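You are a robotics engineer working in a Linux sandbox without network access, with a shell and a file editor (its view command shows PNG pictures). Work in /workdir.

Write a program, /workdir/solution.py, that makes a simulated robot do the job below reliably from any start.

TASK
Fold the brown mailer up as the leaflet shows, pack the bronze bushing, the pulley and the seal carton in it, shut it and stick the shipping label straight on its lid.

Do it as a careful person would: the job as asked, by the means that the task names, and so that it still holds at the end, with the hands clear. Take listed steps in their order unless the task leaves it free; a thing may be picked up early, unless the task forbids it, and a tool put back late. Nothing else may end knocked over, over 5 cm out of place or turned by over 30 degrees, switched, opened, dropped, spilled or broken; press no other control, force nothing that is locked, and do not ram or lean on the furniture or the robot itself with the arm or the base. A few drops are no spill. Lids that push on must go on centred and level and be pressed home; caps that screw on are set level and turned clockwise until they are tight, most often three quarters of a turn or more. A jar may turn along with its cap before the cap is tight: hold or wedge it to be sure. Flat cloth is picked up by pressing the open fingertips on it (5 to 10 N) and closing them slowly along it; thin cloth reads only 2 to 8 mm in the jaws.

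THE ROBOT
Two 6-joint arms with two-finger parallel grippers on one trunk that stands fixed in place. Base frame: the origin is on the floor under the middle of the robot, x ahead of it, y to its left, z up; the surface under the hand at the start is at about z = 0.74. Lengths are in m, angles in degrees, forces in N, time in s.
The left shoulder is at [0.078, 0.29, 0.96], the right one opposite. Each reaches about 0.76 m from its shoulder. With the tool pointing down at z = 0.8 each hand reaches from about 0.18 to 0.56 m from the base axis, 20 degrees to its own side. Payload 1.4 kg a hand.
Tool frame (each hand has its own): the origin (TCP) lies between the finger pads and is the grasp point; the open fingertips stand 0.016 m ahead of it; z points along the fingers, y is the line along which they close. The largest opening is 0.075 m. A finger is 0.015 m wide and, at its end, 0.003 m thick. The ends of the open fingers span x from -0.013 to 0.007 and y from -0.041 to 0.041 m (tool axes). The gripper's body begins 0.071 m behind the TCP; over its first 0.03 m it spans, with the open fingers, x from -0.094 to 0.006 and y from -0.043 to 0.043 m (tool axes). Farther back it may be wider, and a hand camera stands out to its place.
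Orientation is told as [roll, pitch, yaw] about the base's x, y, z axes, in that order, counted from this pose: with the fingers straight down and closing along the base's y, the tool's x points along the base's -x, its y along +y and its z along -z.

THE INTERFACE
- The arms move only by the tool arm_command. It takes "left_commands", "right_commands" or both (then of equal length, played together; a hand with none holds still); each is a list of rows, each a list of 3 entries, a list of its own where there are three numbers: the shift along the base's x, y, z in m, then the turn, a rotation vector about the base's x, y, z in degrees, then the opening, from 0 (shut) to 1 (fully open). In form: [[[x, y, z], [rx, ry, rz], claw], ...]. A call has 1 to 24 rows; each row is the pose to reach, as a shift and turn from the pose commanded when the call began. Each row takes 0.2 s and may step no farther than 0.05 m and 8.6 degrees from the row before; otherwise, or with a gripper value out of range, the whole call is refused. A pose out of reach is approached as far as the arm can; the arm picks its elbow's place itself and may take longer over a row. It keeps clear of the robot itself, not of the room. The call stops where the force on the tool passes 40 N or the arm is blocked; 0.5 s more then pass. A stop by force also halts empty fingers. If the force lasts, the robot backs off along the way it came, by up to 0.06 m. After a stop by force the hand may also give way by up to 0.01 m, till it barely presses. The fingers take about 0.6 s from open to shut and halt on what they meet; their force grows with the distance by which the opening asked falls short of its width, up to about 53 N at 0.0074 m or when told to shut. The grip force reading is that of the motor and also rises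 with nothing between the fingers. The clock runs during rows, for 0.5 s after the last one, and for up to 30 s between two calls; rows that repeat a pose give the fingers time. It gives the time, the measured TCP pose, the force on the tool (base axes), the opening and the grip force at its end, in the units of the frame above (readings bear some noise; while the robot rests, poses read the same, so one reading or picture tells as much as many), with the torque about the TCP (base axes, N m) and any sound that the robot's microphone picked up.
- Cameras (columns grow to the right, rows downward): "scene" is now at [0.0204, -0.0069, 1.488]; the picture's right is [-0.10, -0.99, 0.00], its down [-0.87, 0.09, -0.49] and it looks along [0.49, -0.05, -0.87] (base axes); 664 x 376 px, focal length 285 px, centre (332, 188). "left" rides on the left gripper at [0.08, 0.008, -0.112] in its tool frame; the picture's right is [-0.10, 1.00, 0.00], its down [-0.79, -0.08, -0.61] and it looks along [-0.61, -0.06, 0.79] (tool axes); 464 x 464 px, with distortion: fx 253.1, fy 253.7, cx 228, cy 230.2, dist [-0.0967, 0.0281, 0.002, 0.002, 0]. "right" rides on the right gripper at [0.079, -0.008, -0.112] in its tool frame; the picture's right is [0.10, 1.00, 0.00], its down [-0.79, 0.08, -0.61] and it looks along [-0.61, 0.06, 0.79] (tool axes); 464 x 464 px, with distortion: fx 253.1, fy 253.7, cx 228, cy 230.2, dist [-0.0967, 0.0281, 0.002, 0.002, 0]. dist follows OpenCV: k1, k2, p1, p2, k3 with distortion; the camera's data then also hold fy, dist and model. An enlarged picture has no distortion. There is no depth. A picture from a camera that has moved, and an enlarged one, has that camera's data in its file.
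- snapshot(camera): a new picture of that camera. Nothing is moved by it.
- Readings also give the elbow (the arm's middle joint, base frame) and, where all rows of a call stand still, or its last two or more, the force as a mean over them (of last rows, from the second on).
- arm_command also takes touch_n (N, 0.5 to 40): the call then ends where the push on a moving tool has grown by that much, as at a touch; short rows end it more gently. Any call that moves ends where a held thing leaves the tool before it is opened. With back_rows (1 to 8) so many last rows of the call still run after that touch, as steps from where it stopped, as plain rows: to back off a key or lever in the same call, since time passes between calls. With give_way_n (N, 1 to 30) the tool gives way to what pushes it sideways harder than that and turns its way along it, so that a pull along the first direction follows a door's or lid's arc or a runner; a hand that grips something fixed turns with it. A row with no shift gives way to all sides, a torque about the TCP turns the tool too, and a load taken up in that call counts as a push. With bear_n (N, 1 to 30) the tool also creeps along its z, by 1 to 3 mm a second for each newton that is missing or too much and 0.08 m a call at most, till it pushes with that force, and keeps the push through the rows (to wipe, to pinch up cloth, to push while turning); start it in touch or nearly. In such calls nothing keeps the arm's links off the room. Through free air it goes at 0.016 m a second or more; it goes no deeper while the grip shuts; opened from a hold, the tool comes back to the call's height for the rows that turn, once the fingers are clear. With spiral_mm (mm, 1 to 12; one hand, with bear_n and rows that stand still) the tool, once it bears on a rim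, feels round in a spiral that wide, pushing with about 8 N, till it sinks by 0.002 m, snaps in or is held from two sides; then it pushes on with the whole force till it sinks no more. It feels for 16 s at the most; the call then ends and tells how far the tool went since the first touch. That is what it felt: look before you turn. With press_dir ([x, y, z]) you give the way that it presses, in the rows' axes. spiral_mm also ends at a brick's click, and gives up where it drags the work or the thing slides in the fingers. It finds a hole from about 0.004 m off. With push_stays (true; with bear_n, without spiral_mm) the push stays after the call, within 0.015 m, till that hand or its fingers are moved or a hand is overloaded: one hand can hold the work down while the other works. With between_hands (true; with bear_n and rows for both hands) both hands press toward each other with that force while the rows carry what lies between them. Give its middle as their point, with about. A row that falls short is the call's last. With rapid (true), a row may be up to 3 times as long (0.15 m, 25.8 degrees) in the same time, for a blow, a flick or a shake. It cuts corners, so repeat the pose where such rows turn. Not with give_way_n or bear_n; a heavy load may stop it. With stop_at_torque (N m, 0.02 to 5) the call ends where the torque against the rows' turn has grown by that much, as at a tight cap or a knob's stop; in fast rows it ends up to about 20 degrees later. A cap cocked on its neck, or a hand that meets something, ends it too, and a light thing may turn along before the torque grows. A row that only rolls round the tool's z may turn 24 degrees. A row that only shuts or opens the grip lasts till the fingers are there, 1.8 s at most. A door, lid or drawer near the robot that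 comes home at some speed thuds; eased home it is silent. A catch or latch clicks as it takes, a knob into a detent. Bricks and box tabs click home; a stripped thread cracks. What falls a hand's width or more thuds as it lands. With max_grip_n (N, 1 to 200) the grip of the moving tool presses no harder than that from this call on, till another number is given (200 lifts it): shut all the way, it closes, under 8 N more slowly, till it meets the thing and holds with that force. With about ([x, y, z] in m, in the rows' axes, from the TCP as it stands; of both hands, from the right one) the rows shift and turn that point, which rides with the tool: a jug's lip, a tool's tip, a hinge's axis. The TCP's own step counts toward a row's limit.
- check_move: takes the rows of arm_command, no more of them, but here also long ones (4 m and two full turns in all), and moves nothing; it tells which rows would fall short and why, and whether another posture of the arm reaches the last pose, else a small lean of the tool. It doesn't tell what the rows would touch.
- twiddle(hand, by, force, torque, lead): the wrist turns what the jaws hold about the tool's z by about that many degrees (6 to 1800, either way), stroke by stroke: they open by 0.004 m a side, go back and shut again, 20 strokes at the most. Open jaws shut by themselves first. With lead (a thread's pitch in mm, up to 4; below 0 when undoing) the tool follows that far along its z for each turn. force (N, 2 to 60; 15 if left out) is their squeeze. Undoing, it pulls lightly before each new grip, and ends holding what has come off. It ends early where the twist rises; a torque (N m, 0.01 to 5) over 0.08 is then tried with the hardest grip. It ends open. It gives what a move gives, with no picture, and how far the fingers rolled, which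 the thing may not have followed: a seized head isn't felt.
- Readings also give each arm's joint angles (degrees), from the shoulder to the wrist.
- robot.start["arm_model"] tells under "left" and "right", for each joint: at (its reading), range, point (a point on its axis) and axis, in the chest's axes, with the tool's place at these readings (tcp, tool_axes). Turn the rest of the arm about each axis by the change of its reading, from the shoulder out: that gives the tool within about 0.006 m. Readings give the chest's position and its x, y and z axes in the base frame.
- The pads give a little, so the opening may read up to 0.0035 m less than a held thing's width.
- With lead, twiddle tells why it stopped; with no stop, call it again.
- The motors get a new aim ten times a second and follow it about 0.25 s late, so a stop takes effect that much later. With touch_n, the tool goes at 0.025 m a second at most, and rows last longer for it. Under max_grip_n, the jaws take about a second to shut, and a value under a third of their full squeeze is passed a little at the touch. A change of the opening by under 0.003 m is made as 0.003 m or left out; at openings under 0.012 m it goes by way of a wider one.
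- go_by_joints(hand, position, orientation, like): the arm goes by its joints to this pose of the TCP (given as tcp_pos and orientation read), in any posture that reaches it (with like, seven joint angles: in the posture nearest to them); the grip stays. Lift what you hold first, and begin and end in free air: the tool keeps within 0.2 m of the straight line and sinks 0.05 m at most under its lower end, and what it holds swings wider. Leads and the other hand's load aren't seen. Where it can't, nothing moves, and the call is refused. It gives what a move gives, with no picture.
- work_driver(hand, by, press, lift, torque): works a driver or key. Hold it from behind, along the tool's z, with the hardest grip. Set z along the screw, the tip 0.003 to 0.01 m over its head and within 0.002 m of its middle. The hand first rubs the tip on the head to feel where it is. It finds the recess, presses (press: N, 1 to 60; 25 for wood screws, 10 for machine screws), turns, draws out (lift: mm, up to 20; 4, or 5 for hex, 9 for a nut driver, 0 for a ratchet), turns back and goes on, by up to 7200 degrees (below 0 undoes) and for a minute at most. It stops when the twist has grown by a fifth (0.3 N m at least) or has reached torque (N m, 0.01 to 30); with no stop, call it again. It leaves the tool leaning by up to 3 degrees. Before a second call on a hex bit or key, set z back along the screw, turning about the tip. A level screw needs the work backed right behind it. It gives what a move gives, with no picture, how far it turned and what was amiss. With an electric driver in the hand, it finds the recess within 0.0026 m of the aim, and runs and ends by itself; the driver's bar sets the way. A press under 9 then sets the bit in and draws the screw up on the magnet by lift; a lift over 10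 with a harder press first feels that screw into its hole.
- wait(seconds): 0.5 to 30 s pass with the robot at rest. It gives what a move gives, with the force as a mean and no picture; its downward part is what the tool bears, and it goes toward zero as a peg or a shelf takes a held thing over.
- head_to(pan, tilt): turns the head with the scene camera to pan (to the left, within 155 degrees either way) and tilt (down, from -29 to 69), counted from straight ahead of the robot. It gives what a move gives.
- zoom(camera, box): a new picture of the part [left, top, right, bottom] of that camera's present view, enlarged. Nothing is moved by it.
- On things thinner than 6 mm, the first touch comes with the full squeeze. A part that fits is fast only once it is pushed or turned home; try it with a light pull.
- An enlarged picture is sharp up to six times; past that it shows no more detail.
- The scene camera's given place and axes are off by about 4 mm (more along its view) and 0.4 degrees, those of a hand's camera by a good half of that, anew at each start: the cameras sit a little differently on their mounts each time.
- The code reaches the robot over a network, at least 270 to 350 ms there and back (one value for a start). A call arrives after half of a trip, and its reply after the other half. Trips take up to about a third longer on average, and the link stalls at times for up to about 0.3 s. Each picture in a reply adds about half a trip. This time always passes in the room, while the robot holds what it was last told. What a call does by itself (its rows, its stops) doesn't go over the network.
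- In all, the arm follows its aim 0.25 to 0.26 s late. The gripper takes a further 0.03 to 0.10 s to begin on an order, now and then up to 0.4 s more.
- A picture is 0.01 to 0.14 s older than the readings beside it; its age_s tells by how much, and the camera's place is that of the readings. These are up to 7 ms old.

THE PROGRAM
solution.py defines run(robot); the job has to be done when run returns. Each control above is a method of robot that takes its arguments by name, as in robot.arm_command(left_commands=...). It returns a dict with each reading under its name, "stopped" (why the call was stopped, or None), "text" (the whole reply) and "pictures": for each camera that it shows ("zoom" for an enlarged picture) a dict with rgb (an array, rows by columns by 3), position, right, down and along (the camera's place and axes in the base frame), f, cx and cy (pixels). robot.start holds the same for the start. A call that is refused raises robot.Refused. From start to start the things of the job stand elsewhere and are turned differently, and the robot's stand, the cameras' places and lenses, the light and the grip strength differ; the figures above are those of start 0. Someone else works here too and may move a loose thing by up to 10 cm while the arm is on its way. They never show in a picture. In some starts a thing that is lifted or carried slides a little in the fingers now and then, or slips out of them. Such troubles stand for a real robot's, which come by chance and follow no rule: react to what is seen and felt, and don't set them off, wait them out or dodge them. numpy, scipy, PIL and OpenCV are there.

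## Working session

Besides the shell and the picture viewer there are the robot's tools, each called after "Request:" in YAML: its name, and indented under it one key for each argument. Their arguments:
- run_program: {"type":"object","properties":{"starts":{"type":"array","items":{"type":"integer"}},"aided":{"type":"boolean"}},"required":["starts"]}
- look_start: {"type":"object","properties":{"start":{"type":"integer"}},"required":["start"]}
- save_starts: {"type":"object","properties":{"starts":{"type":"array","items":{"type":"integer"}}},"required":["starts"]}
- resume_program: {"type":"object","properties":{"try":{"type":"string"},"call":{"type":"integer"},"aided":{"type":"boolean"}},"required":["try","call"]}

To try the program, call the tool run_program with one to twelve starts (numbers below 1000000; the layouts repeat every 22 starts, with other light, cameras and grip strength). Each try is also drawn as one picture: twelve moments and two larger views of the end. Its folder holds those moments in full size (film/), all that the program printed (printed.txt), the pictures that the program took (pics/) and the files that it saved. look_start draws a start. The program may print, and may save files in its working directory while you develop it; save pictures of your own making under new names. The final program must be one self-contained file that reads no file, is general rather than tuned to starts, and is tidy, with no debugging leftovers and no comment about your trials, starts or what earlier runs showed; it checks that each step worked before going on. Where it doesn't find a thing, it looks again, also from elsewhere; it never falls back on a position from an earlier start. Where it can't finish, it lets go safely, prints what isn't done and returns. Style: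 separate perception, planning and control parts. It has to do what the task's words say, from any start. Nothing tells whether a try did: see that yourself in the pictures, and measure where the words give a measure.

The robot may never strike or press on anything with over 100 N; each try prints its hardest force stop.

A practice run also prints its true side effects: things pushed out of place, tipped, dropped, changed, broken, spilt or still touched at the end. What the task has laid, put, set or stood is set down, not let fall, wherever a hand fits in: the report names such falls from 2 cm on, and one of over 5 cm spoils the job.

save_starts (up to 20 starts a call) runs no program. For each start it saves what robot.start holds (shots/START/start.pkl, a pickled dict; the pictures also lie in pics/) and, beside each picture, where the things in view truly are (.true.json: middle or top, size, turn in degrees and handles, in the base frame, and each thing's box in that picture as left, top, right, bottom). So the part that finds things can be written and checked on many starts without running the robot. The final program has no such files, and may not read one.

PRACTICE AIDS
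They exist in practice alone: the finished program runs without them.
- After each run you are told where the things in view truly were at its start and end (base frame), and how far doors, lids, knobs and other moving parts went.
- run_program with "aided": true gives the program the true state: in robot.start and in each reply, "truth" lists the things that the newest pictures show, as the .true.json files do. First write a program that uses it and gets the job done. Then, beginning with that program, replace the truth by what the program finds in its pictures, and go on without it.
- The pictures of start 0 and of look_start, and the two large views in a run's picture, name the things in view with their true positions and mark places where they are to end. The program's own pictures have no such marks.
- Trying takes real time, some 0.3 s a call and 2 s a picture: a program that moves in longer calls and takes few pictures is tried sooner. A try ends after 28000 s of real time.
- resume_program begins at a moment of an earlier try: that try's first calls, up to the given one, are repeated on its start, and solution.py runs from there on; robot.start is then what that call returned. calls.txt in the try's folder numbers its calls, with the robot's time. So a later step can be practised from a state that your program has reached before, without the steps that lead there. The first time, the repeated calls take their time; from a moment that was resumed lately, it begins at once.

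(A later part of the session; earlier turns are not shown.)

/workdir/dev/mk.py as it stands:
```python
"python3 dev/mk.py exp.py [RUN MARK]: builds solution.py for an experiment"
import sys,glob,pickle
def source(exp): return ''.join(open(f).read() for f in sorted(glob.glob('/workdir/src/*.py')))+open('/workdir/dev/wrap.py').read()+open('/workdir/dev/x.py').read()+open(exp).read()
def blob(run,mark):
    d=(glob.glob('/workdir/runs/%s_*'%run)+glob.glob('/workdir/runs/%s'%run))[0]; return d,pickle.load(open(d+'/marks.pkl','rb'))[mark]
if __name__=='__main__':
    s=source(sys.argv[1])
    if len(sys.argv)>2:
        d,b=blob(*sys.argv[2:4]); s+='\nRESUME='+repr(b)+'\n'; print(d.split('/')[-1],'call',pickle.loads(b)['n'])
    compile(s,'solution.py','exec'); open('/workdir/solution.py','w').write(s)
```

```bash
cd /workdir && wc -l src/* dev/x.py dev/wrap.py dev/mk.py dev/dry.py && cat src/10_base.py src/20_arm.py
```

```text
   243 src/10_base.py
   164 src/20_arm.py
   157 src/30_belief.py
   199 src/35_edges.py
   126 src/37_shape.py
   253 src/50_rig.py
    41 src/55_eyes.py
    82 src/60_plans.py
   173 src/62_strokes.py
    88 src/70_steps.py
   416 dev/x.py
    69 dev/wrap.py
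    10 dev/mk.py
    24 dev/dry.py
  2045 total
"""Fold the mailer, pack it, shut it and label it."""
import re
from typing import NamedTuple

import cv2
import numpy as np
from scipy.ndimage import map_coordinates
from scipy.optimize import minimize
from scipy.spatial.distance import cdist
from scipy.spatial.transform import Rotation

# ======================================================================================
# Geometry
# ======================================================================================

DEG = np.pi / 180
MM = 1e-3
TABLE_Z = 0.74
UP = np.array([0.0, 0.0, 1.0])
HANDS = ("left", "right")


class Failure(Exception):
    """A step of the job could not be done."""


def sin(degrees):
    return np.sin(degrees * DEG)


def cos(degrees):
    return np.cos(degrees * DEG)


def wrap(degrees):
    return (degrees + 180) % 360 - 180


def unit(vector):
    vector = np.array(vector, float)
    return vector / np.linalg.norm(vector)


def exp_rot(rotation_vector):
    return cv2.Rodrigues(np.array(rotation_vector, float))[0]


def log_rot(matrix):
    return Rotation.from_matrix(matrix).as_rotvec()


def turn(axis, degrees):
    return exp_rot(unit(axis) * degrees * DEG)


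def tool_axes(along, camera_side):
    """Axes of a tool whose fingers point along one direction, its camera toward another."""
    z = unit(along)
    x = unit(np.array(camera_side, float) - z * (z @ camera_side))
    return np.column_stack([x, np.cross(z, x), z])


def other(hand):
    return "right" if hand == "left" else "left"


# ======================================================================================
# The mailer: flat panels joined by creases
#
# Its own frame lies under the middle of the bottom: X to the right, Y toward the lid.
# ======================================================================================

CARD = 2.8 * MM
BOTTOM_X, BOTTOM_Y = 93.2, 51.7  # half sizes of the bottom, crease to crease, in mm


class Panel:
    def __init__(self, parent, pivot, axis, outline, mirror=(1, 1), slots=()):
        scale = np.array(mirror) * MM
        self.parent = parent
        self.pivot = np.r_[pivot * scale, CARD / 2]
        self.axis = np.array([axis[0] * mirror[1], axis[1] * mirror[0], 0.0])
        self.outline = np.array(outline) * scale
        self.slots = [np.array(slot) * scale for slot in slots]
        hull = cv2.convexHull((self.outline / MM).astype(np.float32))[:, 0] * MM
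        self.hull_normals = outward_normals(hull)
        self.hull_offsets = (self.hull_normals * hull).sum(1)

    def depth_inside(self, points):
        """How far points of the flat blank lie inside this panel (negative outside)."""
        return (self.hull_offsets - points @ self.hull_normals.T).min(-1)


def outward_normals(polygon):
    sides = np.roll(polygon, -1, 0) - polygon
    normals = sides[:, ::-1] * [1, -1] / np.linalg.norm(sides, axis=1)[:, None]
    return normals * np.sign((normals * (polygon - polygon.mean(0))).sum())


def symmetric(half, mirror=(-1, 1)):
    return list(half) + [(x * mirror[0], y * mirror[1]) for x, y in half[::-1]]


def make_panels():
    slots = [[(s * x, y) for x, y in symmetric([(85, 10.8), (89.7, 10.8)], (1, -1))] for s in (1, -1)]
    wall = [(91.2, 51.7), (91.2, 114.6)]
    notch = [(11, 114.6), (9.5, 109.1), (5.5, 105.1)]
    tuck = [(78, 214.2), (78, 249), (75, 260), (67, 268.5), (56, 271.8)]
    ear = [(90, 55), (134.5, 55), (138.3, 59), (138.3, 97), (114, 111.3), (90, 113.3)]
    wing = [(82, 117.7), (94, 119.5), (107, 127), (120.5, 138.7), (136.7, 159.5), (136.7, 189.5), (82, 208.6)]
    outer = symmetric([(93.2, 51.7), (99, 53.3), (157.7, 53.3)], (1, -1))
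    top = symmetric([(156.3, 49.2), (163, 49.2)], (1, -1))
    inner = symmetric([(163, 49.2), (225.6, 46.2)], (1, -1))
    along_x, along_y = (1, 0), (0, -1)
    panels = {
        "bottom": Panel(None, (0, 0), along_x, symmetric([(93.2, -51.7), (93.2, 51.7)]), slots=slots),
        "front wall": Panel("bottom", (0, 51.7), along_x, symmetric(wall + notch), (1, -1)),
        "back wall": Panel("bottom", (0, 51.7), along_x, symmetric(wall)),
        "lid": Panel("back wall", (0, 114.6), along_x, symmetric([(83.3, 114.6), (83.3, 215.3)])),
        "tuck flap": Panel("lid", (0, 214.2), along_x, symmetric(tuck)),
    }
    for side, s in (("left", -1), ("right", 1)):
        panels[side + " front ear"] = Panel("front wall", (90, 0), along_y, ear, (s, -1))
        panels[side + " back ear"] = Panel("back wall", (90, 0), along_y, ear, (s, 1))
        panels[side + " outer wall"] = Panel("bottom", (93.2, 0), along_y, outer, (s, 1))
        panels[side + " wall top"] = Panel(side + " outer wall", (156.3, 0), along_y, top, (s, 1))
        panels[side + " inner wall"] = Panel(side + " wall top", (163, 0), along_y, inner, (s, 1))
        panels[side + " lid wing"] = Panel("lid", (82, 0), along_y, wing, (s, 1))
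    return panels


PANELS = make_panels()
NAMES = list(PANELS)
CREASES = NAMES[1:]


def lineage(name):
    """The creases that move a panel."""
    return [] if name == "bottom" else lineage(PANELS[name].parent) + [name]


MOVED_BY = np.array([[crease in lineage(name) for crease in CREASES] for name in NAMES], float)


def sample_cut_edges(step=4 * MM):
    """Points on the cut edges of the flat blank: panel numbers, places, outward normals."""
    samples = []
    for number, (name, panel) in enumerate(PANELS.items()):
        joined = [p for n, p in PANELS.items() if p.parent == name or n == panel.parent]
        for polygon, sign in [(panel.outline, 1)] + [(slot, -1) for slot in panel.slots]:
            normals = sign * outward_normals(polygon)
            for a, b, normal in zip(polygon, np.roll(polygon, -1, 0), normals):
                count = int(np.linalg.norm(b - a) / step)
                for point in a + np.outer((np.arange(count) + 0.5) / max(count, 1), b - a):
                    if sign < 0 or all(p.depth_inside(point + normal * MM) < -0.3 * MM for p in joined):
                        samples.append((number, np.r_[point, CARD / 2], np.r_[normal, 0]))
    return [np.array(column) for column in zip(*samples)]


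EDGE_PANEL, EDGE_POINT, EDGE_NORMAL = sample_cut_edges()


class Mailer:
    """The mailer at one place with given fold angles."""

    def __init__(self, placement, angles):
        self.placement, self.origin = np.array(placement), np.array(placement[:3], float)
        self.yaw = wrap(placement[5] / DEG)
        self.axes = turn(UP, self.yaw)
        self.angles = dict(zip(CREASES, np.array(angles) / DEG))
        frames = {"bottom": (self.axes @ exp_rot([*placement[3:5], 0]), self.origin)}
        for name, angle in zip(CREASES, angles):
            panel = PANELS[name]
            rotation, shift = frames[panel.parent]
            fold = exp_rot(panel.axis * angle)
            frames[name] = (rotation @ fold, rotation @ (panel.pivot - fold @ panel.pivot) + shift)
        self.frames = frames
        self.rotations = np.array([frames[name][0] for name in NAMES])
        self.shifts = np.array([frames[name][1] for name in NAMES])

    def folded(self, angles):
        """The same mailer with some creases at other angles."""
        return Mailer(self.placement, [angles.get(name, self.angles[name]) * DEG for name in CREASES])

    def at(self, x, y, z):
        """A place given in mm in the mailer's frame."""
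        return self.origin + self.axes @ [x * MM, y * MM, z * MM]

    def way(self, x, y, z):
        """A direction given in the mailer's frame."""
        return self.axes @ np.array([x, y, z], float)

    def tool(self, wrist_side, camera_side):
        """Axes of a tool whose wrist and camera lie in these directions from its fingertips."""
        return tool_axes(-self.way(*wrist_side), self.way(*camera_side))

    def on_panel(self, name, x, y, z=0.0):
        """Where a place of the flat blank (in mm, z from the card's middle) is now."""
        rotation, shift = self.frames[name]
        return rotation @ [x * MM, y * MM, z * MM + CARD / 2] + shift

    def face(self, name):
        """The normal of a panel's inner face, which is the way it goes when folded."""
        return self.frames[name][0][:, 2]

    def distance(self, points, names=NAMES):
        """How far points are from the card."""
        nearest = np.full(points.shape[:-1], np.inf)
        for name in names:
            rotation, shift = self.frames[name]
            local = (points - shift) @ rotation
            height = np.abs(local[..., 2] - CARD / 2) - CARD / 2
            near = height < np.minimum(nearest, 0.06)
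            beside = np.maximum(-PANELS[name].depth_inside(local[near][:, :2]), 0)
            nearest[near] = np.minimum(nearest[near], np.hypot(beside, np.maximum(height[near], 0)))
        return nearest

    def pierced(self, starts, ends, names=NAMES):
        """How deep straight rods go through the card."""
        deepest = np.zeros(starts.shape[:-1])
        for name in names:
            rotation, shift = self.frames[name]
            a, b = (starts - shift) @ rotation, (ends - shift) @ rotation
            through = (a[..., 2] - CARD / 2) * (b[..., 2] - CARD / 2) < 0
            a, b = a[through] - [0, 0, CARD / 2], b[through] - [0, 0, CARD / 2]
            crossing = a + (b - a) * (a[:, 2:] / (a[:, 2:] - b[:, 2:]))
            depth = np.minimum(PANELS[name].depth_inside(crossing[:, :2]), np.minimum(np.abs(a[:, 2]), np.abs(b[:, 2])))
            deepest[through] = np.maximum(deepest[through], depth)
        return deepest

    def first_hit(self, eye, targets, skip=None):
        """For rays from the eye through the targets: the nearest panel and its distance (1 = target)."""
        nearest, hit = np.full(len(targets), np.inf), np.full(len(targets), -1)
        for number, name in enumerate(NAMES):
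            rotation, shift = self.frames[name]
            start, rays = (eye - shift) @ rotation, (targets - eye) @ rotation
            face = CARD if start[2] > CARD / 2 else 0.0
            reach = (face - start[2]) / np.where(np.abs(rays[:, 2]) < 1e-9, 1e-9, rays[:, 2])
            inside = PANELS[name].depth_inside(start[:2] + reach[:, None] * rays[:, :2]) > 0
            closer = inside & (reach > 0) & (reach < nearest) & (number != skip)
            nearest[closer], hit[closer] = reach[closer], number
        return hit, nearest


# ======================================================================================
# The arms: kinematics, errors of the readings, room taken up
# ======================================================================================

FINGERTIP = np.array([0.0, 0.0, 0.016])
JAW_SPAN = 0.075
HAND_CAMERA = np.array([0.08, 0.0, -0.112])
DOWN = np.diag([-1.0, 1.0, -1.0])
SERVO_STIFFNESS = np.array([80.0, 80.0, 80.0, 10.0, 10.0, 10.0])  # N m per radian
JOINT_FRICTION = np.array([0.12, 0.15, 0.2, 0.5, 0.45, 0.55]) * DEG  # lag of a moving joint
LOAD_FRICTION = np.array([0, 0.105, 0.1, 0.5, 0.9, 0]) * DEG  # more lag for each N m that it bears
WRIST_DELAY = np.array([0, 0, 0, 0.6, 0.6, 0.6])  # rows by which a joint trails the shoulder

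UPPER_ARM, FOREARM, FOREARM_BEND, WRIST_LINK = 0.264, np.hypot(0.245, 0.06), np.arctan2(0.06, 0.245), 0.074
WRIST_CENTRE = np.array([-0.044, 0.0, -0.1824])  # from the fingertips, along the tool's axes


def fill_finger():
    """Balls (x, y, z, radius in mm, from the fingertip) that fill one finger."""
    balls = []
    for depth, radius in ((1.5, 1.5), (5, 2.2), (10, 3), (17, 4), (26, 5.3), (37, 7.3), (51, 9.8), (68, 12.5)):
        back = np.interp(depth, [0, 9, 16, 36, 54, 64, 68], [-4, -10, -19, -37, -55, -75, -95])
        balls += [(x, radius, -depth, radius) for x in np.linspace(7 - radius, back + radius, 4 if depth < 60 else 5)]
    return np.array(balls)


FINGER_BALLS = MM * fill_finger()
BODY_BALLS = MM * np.array(
    [(x, y, -94, 14) for x in range(-83, 0, 19) for y in (-33, -11, 11, 33)]
    + [(-44, 0, z, 31) for z in (-116, -141, -166, -191)]
    + [(x, 0, -136, 10) for x in (0, 20, 40, 58)]
    + [(80, 0, -134, 20)]
)


FINGER_RODS = MM * np.array([[(6, 1, 0), (6, 20, -68)], [(0, 1, 0), (-70, 20, -68)], [(0, 0, -68), (-44, 0, -190)]])


def hand_rods(width):
    """Lines inside the fingers and the hand: their starts and their ends."""
    finger = FINGER_RODS[:2] + [0, width / 2, 0]
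    return np.swapaxes(np.vstack([finger, finger * [1, -1, 1], FINGER_RODS[2:]]), 0, 1)


def hand_balls(width):
    finger = FINGER_BALLS + [0, width / 2, 0, 0]
    return np.vstack([finger, finger * [1, -1, 1, 1], BODY_BALLS])


def carried(balls, tips, axes):
    """Balls of the tool's frame at one pose or at many."""
    centres = balls[:, :3] @ np.swapaxes(axes, -1, -2) + tips[..., None, :]
    return np.concatenate([centres, np.broadcast_to(balls[:, 3:], centres.shape[:-1] + (1,))], -1)


class Chain:
    """The six joints of one arm."""

    def __init__(self, hand):
        self.side = 1 if hand == "left" else -1
        y, mirror = 0.3 * self.side, -self.side
        self.base = np.array([0.06, y, TABLE_Z])
        self.zero = np.radians([0, 0, 90, 90, 90, 0])
        self.limits = np.radians([[-148, 173], [-88, 118], [20, 175], [-88, 88], [2, 178], [-118, 118]])
        self.points = np.array(
            [[0.06, y, 0.919], [0.08, y, 0.96], [0.08, y, 1.224], [0.325, y, 1.284], [0.3645, y, 1.21], [0.325, y, 1.1747]]
        )
        self.axes = np.array([[0, 0, mirror], [0, 1, 0], [0, 1, 0], [0, 1, 0], [-mirror, 0, 0], [0, 0, -mirror]], float)
        self.tcp = np.array([0.281, y, 1.0436])

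    def forward(self, joints):
        """TCP, tool axes, and a point and the direction of each joint's axis."""
        rotation, shift, points, axes = np.eye(3), np.zeros(3), [], []
        for point, axis, angle in zip(self.points, self.axes, joints - self.zero):
            points.append(rotation @ point + shift)
            axes.append(rotation @ axis)
            step = exp_rot(axis * angle)
            rotation, shift = rotation @ step, rotation @ (point - step @ point) + shift
        return rotation @ self.tcp + shift, rotation @ DOWN, np.array(points), np.array(axes)

    def tip(self, joints):
        tcp, rotation = self.forward(joints)[:2]
        return tcp + rotation @ FINGERTIP, rotation

    def solve(self, tips, axes):
        """Joint angles that put the fingertips' middle at one pose or at many; NaN where it is too far."""
        wrist = tips + axes @ WRIST_CENTRE - self.base
        heading = np.arctan2(wrist[..., 1], wrist[..., 0])
        rotation = axes @ DOWN
        c, s = np.cos(heading)[..., None], np.sin(heading)[..., None]
        ahead, left = c * rotation[..., 0, :] + s * rotation[..., 1, :], c * rotation[..., 1, :] - s * rotation[..., 0, :]
        pitch = np.arctan2(ahead[..., 2], rotation[..., 2, 2])
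        out = np.hypot(wrist[..., 0], wrist[..., 1]) - 0.02 + WRIST_LINK * np.sin(pitch)
        up = wrist[..., 2] + TABLE_Z - 0.96 + WRIST_LINK * np.cos(pitch)
        cosine = (out ** 2 + up ** 2 - UPPER_ARM ** 2 - FOREARM ** 2) / (2 * UPPER_ARM * FOREARM)
        bend = np.arccos(np.where(np.abs(cosine) < 1, cosine, np.nan))
        shoulder = np.arctan2(out, up) - np.arctan2(FOREARM * np.sin(bend), UPPER_ARM + FOREARM * np.cos(bend))
        elbow = bend + FOREARM_BEND
        return np.stack([
            -self.side * heading, shoulder, elbow, pitch - shoulder - elbow + np.pi,
            np.pi / 2 - self.side * np.arcsin(np.clip(left[..., 2], -1, 1)), self.side * np.arctan2(left[..., 0], left[..., 1]),
        ], -1)

    def margin(self, joints):
        """Degrees left to the nearest joint limit."""
        return np.nan_to_num(np.minimum(joints - self.limits[:, 0], self.limits[:, 1] - joints).min(-1) / DEG, nan=-90)

    def weight_torques(self, joints):
        tcp, rotation, points, axes = self.forward(joints)
        centres = [points[1:3].mean(0), points[2:4].mean(0), points[4], points[5], tcp - rotation @ [0.04, 0, 0.09]]
        masses = np.array([1.3, 1.0, 0.45, 0.35, 0.7])
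        torques = np.zeros(6)
        for j in range(1, 6):
            lever = masses[j - 1:] @ (np.array(centres[j - 1:]) - points[j])
            torques[j] = 9.81 * (axes[j][1] * lever[0] - axes[j][0] * lever[1])
        return torques

    def tip_slopes(self, joints):
        """The fingertips' shift for each joint's turn, one row a joint."""
        tcp, rotation, points, axes = self.forward(joints)
        return np.cross(axes, tcp + rotation @ FINGERTIP - points)

    def push_torques(self, joints, force):
        return self.tip_slopes(joints) @ force

    def friction(self, joints):
        return JOINT_FRICTION + LOAD_FRICTION * np.abs(self.weight_torques(joints))

    def link_balls(self, joints):
        """Balls (x, y, z, radius) that fill the links, for one posture or for many."""
        heading = -self.side * joints[..., :1]

        def along(angle):
            return np.concatenate([np.sin(angle) * np.cos(heading), np.sin(angle) * np.sin(heading), np.cos(angle)], -1)

        pitch = joints[..., 1:4].sum(-1, keepdims=True) - np.pi
        shoulder = self.base + 0.22 * UP + 0.02 * along(0 * pitch + np.pi / 2)
        elbow = shoulder + UPPER_ARM * along(joints[..., 1:2])
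        wrist = elbow + FOREARM * along(joints[..., 1:2] + joints[..., 2:3] - FOREARM_BEND)
        centre = wrist - WRIST_LINK * along(pitch)
        motor = centre + 0.04 * along(pitch + np.pi / 2)
        links = ((motor, centre, 0.04, 2), (wrist, motor, 0.042, 3), (elbow, wrist, 0.045, 7), (shoulder, elbow, 0.045, 5))
        return np.concatenate([
            np.concatenate([np.linspace(a, b, count, axis=-2), np.full(a.shape[:-1] + (count, 1), radius)], -1)
            for a, b, radius, count in links
        ], -2)

    def balls(self, joints, width):
        """Balls that fill the whole arm: the fingers first, then the hand and the links."""
        return np.vstack([carried(hand_balls(width), *self.tip(joints)), self.link_balls(joints)])


CHAINS = {hand: Chain(hand) for hand in HANDS}


def gaps(balls, others):
    """How far each ball is from the nearest of some others."""
    flat = balls.reshape(-1, 4)
    return ((cdist(flat[:, :3], others[:, :3]) - others[:, 3]).min(1) - flat[:, 3]).reshape(balls.shape[:-1])


def gap_between(balls, others):
    return gaps(balls, others).min()
```

```bash
cd /workdir && cat src/30_belief.py src/35_edges.py
```

```text
# ======================================================================================
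# Perception: one estimate of the mailer, the cameras and the arms' reading errors
# ======================================================================================


class Camera:
    def __init__(self, picture, position, axes):
        self.picture, self.position, self.axes = picture, position, axes
        self.height, self.width = picture["rgb"].shape[:2]

    def project(self, points):
        local = (points - self.position) @ self.axes
        depth = np.maximum(local[..., 2], 1e-3)
        x, y = local[..., 0] / depth, local[..., 1] / depth
        if "dist" in self.picture:
            k1, k2, p1, p2, _ = self.picture["dist"]
            r2 = np.minimum(x * x + y * y, 2.5)
            gain = 1 + k1 * r2 + k2 * r2 * r2
            x, y = (x * gain + 2 * p1 * x * y + p2 * (r2 + 2 * x * x),
                    y * gain + p1 * (r2 + 2 * y * y) + 2 * p2 * x * y)
        f = self.picture["f"]
        return np.stack([self.picture["cx"] + f * x, self.picture["cy"] + self.picture.get("fy", f) * y], -1)

    def back_project(self, pixel, height):
        """The place at a height that a pixel shows."""
        f = self.picture["f"]
        matrix = np.array([[f, 0, self.picture["cx"]], [0, self.picture.get("fy", f), self.picture["cy"]], [0, 0, 1]], float)
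        level = cv2.undistortPoints(np.array([[pixel]], float), matrix, np.array(self.picture.get("dist", [0] * 5), float))
        ray = self.axes @ np.r_[level[0, 0], 1]
        return self.position + ray * (height - self.position[2]) / min(ray[2], -1e-3)

    def scale_at(self, place):
        """Pixels per metre."""
        return self.picture["f"] / max((place - self.position) @ self.axes[:, 2], 1e-3)

    def shows(self, pixels, border=3):
        return ((pixels >= border) & (pixels <= [self.width - 1 - border, self.height - 1 - border])).all(-1)

    def moved(self, twist, centre):
        rotation = exp_rot(twist[:3])
        return Camera(self.picture, rotation @ (self.position - centre) + centre + twist[3:], rotation @ self.axes)


class View:
    """A picture with the arms' readings at that moment."""

    def __init__(self, name, picture, joints, widths):
        self.name, self.picture, self.joints, self.widths = name, picture, joints, widths
        self.position = np.array(picture["position"], float)
        axes = np.column_stack([picture["right"], picture["down"], picture["along"]])
        self.axes = Rotation.from_matrix(axes).as_matrix()
        logs = np.log(cv2.GaussianBlur(picture["rgb"].astype(np.float32), (0, 0), 0.6) + 4)
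        self.light = logs[..., 1]
        self.warmth = cv2.GaussianBlur(logs[..., 0] - logs[..., 2], (0, 0), 1.0)
        self.yellow = cv2.GaussianBlur(2 * logs[..., 1] - logs[..., 0] - logs[..., 2], (0, 0), 1.0)


class Colours(NamedTuple):
    """How lit card looks to one camera, and how yellow the table is."""
    light: float
    warmth: float
    yellow: float
    table_yellow: float


def read(image, pixels):
    return map_coordinates(image, [pixels[..., 1], pixels[..., 0]], order=1, mode="nearest")


PLACEMENT, ANGLES, SCENE_MOUNT = slice(0, 6), slice(6, 22), slice(22, 28)
OFFSETS = {"left": slice(28, 34), "right": slice(46, 52)}
FLEX = {"left": slice(34, 40), "right": slice(52, 58)}
HAND_MOUNT = {"left": slice(40, 46), "right": slice(58, 64)}
BASE_SHIFT = {"left": slice(64, 67), "right": slice(67, 70)}
STATE_SIZE = 70


class Belief:
    """Mean and covariance of the mailer's place and folds, the camera mounts and the joints' errors."""

    def __init__(self):
        self.mean, spread = np.zeros(STATE_SIZE), np.zeros(STATE_SIZE)
        self.mean[2] = TABLE_Z
        spread[PLACEMENT] = [0.01, 0.01, 0.1 * MM, 0.03 * DEG, 0.03 * DEG, 3 * DEG]
        spread[ANGLES] = 0.05 * DEG
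        spread[SCENE_MOUNT] = [0.4 * DEG] * 3 + [5 * MM] * 3
        for hand in HANDS:
            spread[OFFSETS[hand]] = 2.5 * DEG
            self.mean[FLEX[hand]] = np.array([0.08, 0.08, 0.08, 0.3, 0.3, 0.3]) * DEG
            spread[FLEX[hand]] = np.array([0.01, 0.08, 0.1, 0.25, 0.2, 0.01]) * DEG
            spread[HAND_MOUNT[hand]] = [0.25 * DEG] * 3 + [2.5 * MM] * 3
            spread[BASE_SHIFT[hand]] = 6 * MM
        self.cov = np.diag(spread ** 2)
        self.colours = {}

    def mailer(self, state=None):
        state = self.mean if state is None else state
        return Mailer(state[PLACEMENT], state[ANGLES])

    def loosen(self, index, spread, value=None):
        """Forget what was known of one number."""
        self.cov[index, :] = self.cov[:, index] = 0
        self.cov[index, index] = spread ** 2
        if value is not None:
            self.mean[index] = value

    def expect_place(self, shift, degrees, centre=None, yaw=None):
        for axis in (0, 1):
            self.loosen(axis, shift, None if centre is None else centre[axis])
        self.loosen(5, degrees * DEG, None if yaw is None else yaw * DEG)

    def expect_fold(self, crease, spread, angle=None):
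        self.loosen(ANGLES.start + CREASES.index(crease), spread * DEG, None if angle is None else angle * DEG)

    def spread(self):
        return np.sqrt(np.diag(self.cov))

    def fix_calibration(self):
        """From now on pictures tell of the mailer alone."""
        for index in range(ANGLES.stop, STATE_SIZE):
            self.loosen(index, 1e-5)

    def joint_errors(self, hand, joints, state=None):
        """True joint angles less those read, for an arm that bears only its own weight."""
        state = self.mean if state is None else state
        return state[OFFSETS[hand]] + state[FLEX[hand]] * CHAINS[hand].weight_torques(joints)

    def camera(self, view, state=None, play=np.zeros(6)):
        """The true camera of a view, and how its turn and shift depend on the state and the joints' play."""
        state = self.mean if state is None else state
        slopes = np.zeros((6, STATE_SIZE))
        if view.name == "scene":
            slopes[:, SCENE_MOUNT] = np.eye(6)
            camera = Camera(view.picture, view.position, view.axes)
            return camera.moved(state[SCENE_MOUNT] + 0.1 * play, view.position), slopes, 0.1 * np.eye(6)
        chain, joints = CHAINS[view.name], view.joints[view.name]
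        read_tcp, read_axes = chain.forward(joints)[:2]
        tcp, axes, points, joint_axes = chain.forward(joints + self.joint_errors(view.name, joints, state) + play)
        mount = state[HAND_MOUNT[view.name]]
        position = tcp + axes @ (read_axes.T @ (view.position - read_tcp) + mount[3:])
        by_joint = np.vstack([joint_axes.T, np.cross(joint_axes, position - points).T])
        slopes[:, OFFSETS[view.name]] = by_joint
        slopes[:, FLEX[view.name]] = by_joint * chain.weight_torques(joints)
        slopes[:, HAND_MOUNT[view.name]] = np.kron(np.eye(2), axes)
        slopes[3:, BASE_SHIFT[view.name]] = np.eye(3)
        position = position + state[BASE_SHIFT[view.name]]
        return Camera(view.picture, position, axes @ exp_rot(mount[:3]) @ read_axes.T @ view.axes), slopes, by_joint

    def robot_balls(self, view, state=None):
        state = self.mean if state is None else state
        return np.vstack([
            CHAINS[hand].balls(joints + self.joint_errors(hand, joints, state), view.widths[hand])
            + np.r_[state[BASE_SHIFT[hand]], 0]
            for hand, joints in view.joints.items()
        ])


JOINT_PLAY = np.array([0.12, 0.12, 0.15, 0.2, 0.2, 0.25]) * DEG


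def hidden_by_balls(eye, points, balls, margin):
    """Which points have one of the balls in front of them."""
    balls = balls[np.linalg.norm(balls[:, :3] - eye, axis=1) > balls[:, 3] + 0.035]
    rays = points - eye
    lengths = np.linalg.norm(rays, axis=1)[:, None]
    centres = balls[:, :3] - eye
    along = (rays / lengths) @ centres.T
    across = (centres ** 2).sum(1) - along ** 2
    return ((across < (balls[:, 3] + margin) ** 2) & (along > 0) & (along < lengths + balls[:, 3])).any(1)


class Outline:
    """The cut edges of the mailer that a camera should see."""

    def __init__(self, mailer, camera, balls=None):
        rotations = mailer.rotations[EDGE_PANEL]
        points = np.einsum("nij,nj->ni", rotations, EDGE_POINT) + mailer.shifts[EDGE_PANEL]
        outward = np.einsum("nij,nj->ni", rotations, EDGE_NORMAL)
        faces = rotations[:, :, 2]
        to_eye = camera.position - points
        distances = np.linalg.norm(to_eye, axis=1)
        facing = (faces * to_eye).sum(1) / distances
        points = points + faces * np.sign(facing)[:, None] * CARD / 2
        pixels = camera.project(points)
        keep = camera.shows(pixels, 5) & (np.abs(facing) > 0.12) & ((points - camera.position) @ camera.axes[:, 2] > 0.03)
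        keep[keep] = mailer.first_hit(camera.position, (points - outward * MM)[keep], EDGE_PANEL[keep])[1] > 1 - 2 * MM / distances[keep]
        if balls is not None:
            keep[keep] = ~hidden_by_balls(camera.position, points[keep], balls, 2 * MM)
        self.panels, self.points, self.pixels = EDGE_PANEL[keep], points[keep], pixels[keep]
        outward, faces = outward[keep], faces[keep]
        self.outward = outward
        tangents = camera.project(self.points + np.cross(outward, faces) * MM) - self.pixels
        normals = tangents[:, ::-1] * [1, -1] / np.linalg.norm(tangents, axis=1)[:, None]
        inward = camera.project(self.points - outward * MM) - self.pixels
        self.normals = -normals * np.sign((inward * normals).sum(1))[:, None]
        self.scale = camera.picture["f"] / distances[keep]  # pixels per metre
        self.gradients = np.stack(
            [((camera.project(self.points + step) - self.pixels) * self.normals).sum(1) / MM for step in np.eye(3) * MM], 1
        )

    def slopes(self, mailer, camera, camera_slopes, play_slopes):
        """How far each edge moves outward in the picture with the state and with the joints' play."""
        by_twist = -np.c_[np.cross(self.points - camera.position, self.gradients), self.gradients]
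        slopes = by_twist @ camera_slopes
        slopes[:, :3] += self.gradients
        slopes[:, 3:6] += np.cross(self.points - mailer.origin, self.gradients) @ mailer.axes
        for column, name in enumerate(CREASES):
            rotation, shift = mailer.frames[name]
            pivot, axis = rotation @ PANELS[name].pivot + shift, rotation @ PANELS[name].axis
            swing = np.cross(self.points - pivot, self.gradients) @ axis
            slopes[:, ANGLES.start + column] = swing * MOVED_BY[self.panels, column]
        return slopes, by_twist @ play_slopes


def find_edges(view, outline, reach, colours, candidates=3):
    """Offsets (pixels, outward) and strengths of the likeliest card edges near each predicted one."""
    half = 3
    spacing = np.maximum(0.5, reach * outline.scale / 14)[:, None]
    steps = np.arange(-14 - half, 15 + half)
    pixels = outline.pixels[:, None] + (steps * spacing)[..., None] * outline.normals[:, None]
    sideways = (outline.normals[:, ::-1] * [1, -1] * (1.2 * MM * outline.scale)[:, None])[:, None]
    light, warmth = (
        sum(read(image, pixels + k * sideways) for k in (-1, 0, 1)) / 3 for image in (view.light + 2 * view.yellow, view.warmth)
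    )
    count = len(steps) - 2 * half
    inside = sum(light[:, k:k + count] for k in range(half)) / half
    outside = sum(light[:, half + 1 + k:half + 1 + k + count] for k in range(half)) / half
    strength = inside - outside
    warm = warmth > colours.warmth - 0.22
    strength *= warm[:, :count] & warm[:, -count:]
    peaks = (strength[:, 1:-1] >= strength[:, :-2]) & (strength[:, 1:-1] > strength[:, 2:]) & (strength[:, 1:-1] > 0.08)
    ranked = np.argsort(-np.where(peaks, strength[:, 1:-1], 0), axis=1)[:, :candidates]
    before, at, after = (np.take_along_axis(strength, ranked + k, 1) for k in range(3))
    offsets = (ranked + 1 - 14 + 0.5 * (before - after) / np.minimum(before - 2 * at + after, -1e-6)) * spacing
    found = np.take_along_axis(peaks, ranked, 1)
    return np.where(found, offsets, 1e3), np.where(found, at, 0)


def fit_edges(belief, views, start=None, reaches=(8, 5, 3, 2)):
    """Fit the mailer's edges to the views. Returns the new mean and covariance and how well each panel matched."""
    size = STATE_SIZE + 6 * len(views)
    prior = np.r_[belief.mean, np.zeros(size - STATE_SIZE)]
    information = np.diag(np.r_[np.zeros(STATE_SIZE), np.tile(JOINT_PLAY ** -2, len(views))])
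    information[:STATE_SIZE, :STATE_SIZE] = np.linalg.inv(belief.cov)
    state = prior.copy()
    if start is not None:
        state[:len(start)] = start
    for reach in reaches:
        mailer, blocks = belief.mailer(state), []
        for number, view in enumerate(views):
            play = slice(STATE_SIZE + 6 * number, STATE_SIZE + 6 * number + 6)
            camera, camera_slopes, play_slopes = belief.camera(view, state, state[play])
            outline = Outline(mailer, camera, belief.robot_balls(view, state))
            slopes = np.zeros((len(outline.points), size))
            slopes[:, :STATE_SIZE], slopes[:, play] = outline.slopes(mailer, camera, camera_slopes, play_slopes)
            offsets, strengths = find_edges(view, outline, reach * MM, belief.colours[view.name])
            noise = np.hypot(0.4, 0.3 * MM * outline.scale)
            blocks.append((slopes, offsets, strengths, noise, reach * MM * outline.scale, outline.panels))
        slopes, offsets, strengths, noise, window, panels = (np.concatenate(part) for part in zip(*blocks))
        step, rows = np.zeros(size), np.arange(len(noise))
        for share in (0.6, 0.45, 0.3, 0.22, 0.16, 0.12):
            width = np.maximum(1.5 * noise, share * window)[:, None]
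            misses = offsets - (slopes @ step)[:, None]
            support = np.minimum(strengths / 0.25, 1) / (1 + (misses / width) ** 2) ** 2
            best = support.argmax(1)
            weights = 0.25 * support[rows, best] / np.maximum(noise, 0.5 * width[:, 0]) ** 2
            total = information + (slopes.T * weights) @ slopes
            step = np.linalg.solve(total, information @ (prior - state) + slopes.T @ (weights * offsets[rows, best]))
        state += step
    matched = np.abs(misses[rows, best]) < 2.5 * noise
    matches = {name: (int(matched[panels == n].sum()), int((panels == n).sum())) for n, name in enumerate(NAMES)}
    return state[:STATE_SIZE], np.linalg.inv(total)[:STATE_SIZE, :STATE_SIZE], matches


def match_share(matches, names=NAMES):
    matched, seen = np.sum([matches[name] for name in names], axis=0)
    return matched / max(seen, 1)


def card_contrast(view):
    """A picture that is 1 on what looks like flat card, -1 on the table and 0 on what has no warm colour."""
    warm = view.warmth > np.percentile(view.warmth, 85) - 0.33
    warm = cv2.erode(warm.astype(np.uint8), np.ones((3, 3))) > 0
    levels = np.clip(np.exp(view.light[warm]), 0, 255).astype(np.uint8)
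    threshold = np.log(cv2.threshold(levels, 0, 255, cv2.THRESH_OTSU)[0] + 1)
    contrast = np.where(warm, np.clip((view.light - threshold) / 0.15, -1, 1), 0).astype(np.float32)
    card = [np.median(image[contrast > 0.9]) for image in (view.light, view.warmth, view.yellow)]
    return contrast, Colours(*card, np.median(view.yellow[contrast < -0.9]))


def flat_rim():
    """Points and normals of the flat blank's outer rim."""
    beyond = EDGE_POINT[:, :2] + 6 * MM * EDGE_NORMAL[:, :2]
    free = np.all([panel.depth_inside(beyond) < 0 for panel in PANELS.values()], axis=0)
    return EDGE_POINT[free], EDGE_NORMAL[free]


RIM_POINT, RIM_NORMAL = flat_rim()


def search_flat_blank(belief, view):
    """Middle, yaw and score (1 at best) of the flat blank, sought over the whole table."""
    cell, low = 4 * MM, np.array([-0.05, -0.6])
    grid = np.stack(np.meshgrid(np.arange(250), np.arange(300), indexing="ij"), -1) * cell + low
    camera = belief.camera(view)[0]
    pixels = camera.project(np.dstack([grid, np.full(grid.shape[:2], TABLE_Z + CARD)]))
    contrast, belief.colours[view.name] = card_contrast(view)
    top_view = cv2.GaussianBlur(read(contrast, pixels) * camera.shows(pixels), (0, 0), 1.0).astype(np.float32)
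    best = (-1, None, None)
    for yaw in range(-180, 180, 3):
        kernel = np.zeros((151, 151), np.float32)
        for depth, sign in ((-7 * MM, 1), (7 * MM, -1)):
            cells = np.round((RIM_POINT + depth * RIM_NORMAL) @ turn(UP, yaw).T / cell).astype(int) + 75
            np.add.at(kernel, (cells[:, 0], cells[:, 1]), sign / (2 * len(cells)))
        scores = cv2.filter2D(top_view, -1, kernel, borderType=cv2.BORDER_CONSTANT)
        index = np.unravel_index(scores.argmax(), scores.shape)
        if scores[index] > best[0]:
            best = (float(scores[index]), grid[index], yaw)
    return best


def align_hand_view(belief, view):
    """A state under which a hand camera's picture of the flat blank roughly fits."""
    contrast, belief.colours[view.name] = card_contrast(view)
    mailer = belief.mailer()
    camera, slopes, _ = belief.camera(view)
    spread = slopes @ belief.cov @ slopes.T + np.diag([0.2 * DEG] * 3 + [MM] * 3) ** 2
    root = np.linalg.cholesky(spread)
    points, normals = RIM_POINT @ mailer.axes.T + mailer.origin, RIM_NORMAL @ mailer.axes.T
    error = np.zeros(6)
    for blur, depth in ((10, 15 * MM), (5, 8 * MM), (2, 4 * MM)):
        image = cv2.GaussianBlur(contrast, (0, 0), blur)

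        def cost(guess):
            moved = camera.moved(root @ guess, camera.position)
            inner, outer = moved.project(points - depth * normals), moved.project(points + depth * normals)
            seen = moved.shows(inner) & moved.shows(outer)
            return 0.003 * guess @ guess - np.mean((read(image, inner) - read(image, outer)) * seen)

        error = minimize(cost, error, method="BFGS", options=dict(eps=0.02, maxiter=40)).x
    return belief.mean + belief.cov @ slopes.T @ np.linalg.solve(spread, root @ error)



def colours_round_blank(belief, view):
    """The colours on both sides of the rim of the flat blank, whose place is known."""
    mailer, camera, balls = belief.mailer(), belief.camera(view)[0], belief.robot_balls(view)

    def medians(depths):
        points = np.vstack([RIM_POINT + depth * RIM_NORMAL for depth in depths]) @ mailer.axes.T + mailer.origin
        pixels = camera.project(points[~hidden_by_balls(camera.position, points, balls, 0.01)])
        values = np.array([read(image, pixels[camera.shows(pixels)]) for image in (view.light, view.warmth, view.yellow)])
        return np.median(values[:, values[1] > belief.colours[view.name].warmth - 0.22], axis=1)

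    return Colours(*medians((-0.01, -0.02)), medians((0.01, 0.02, 0.04))[2])
```

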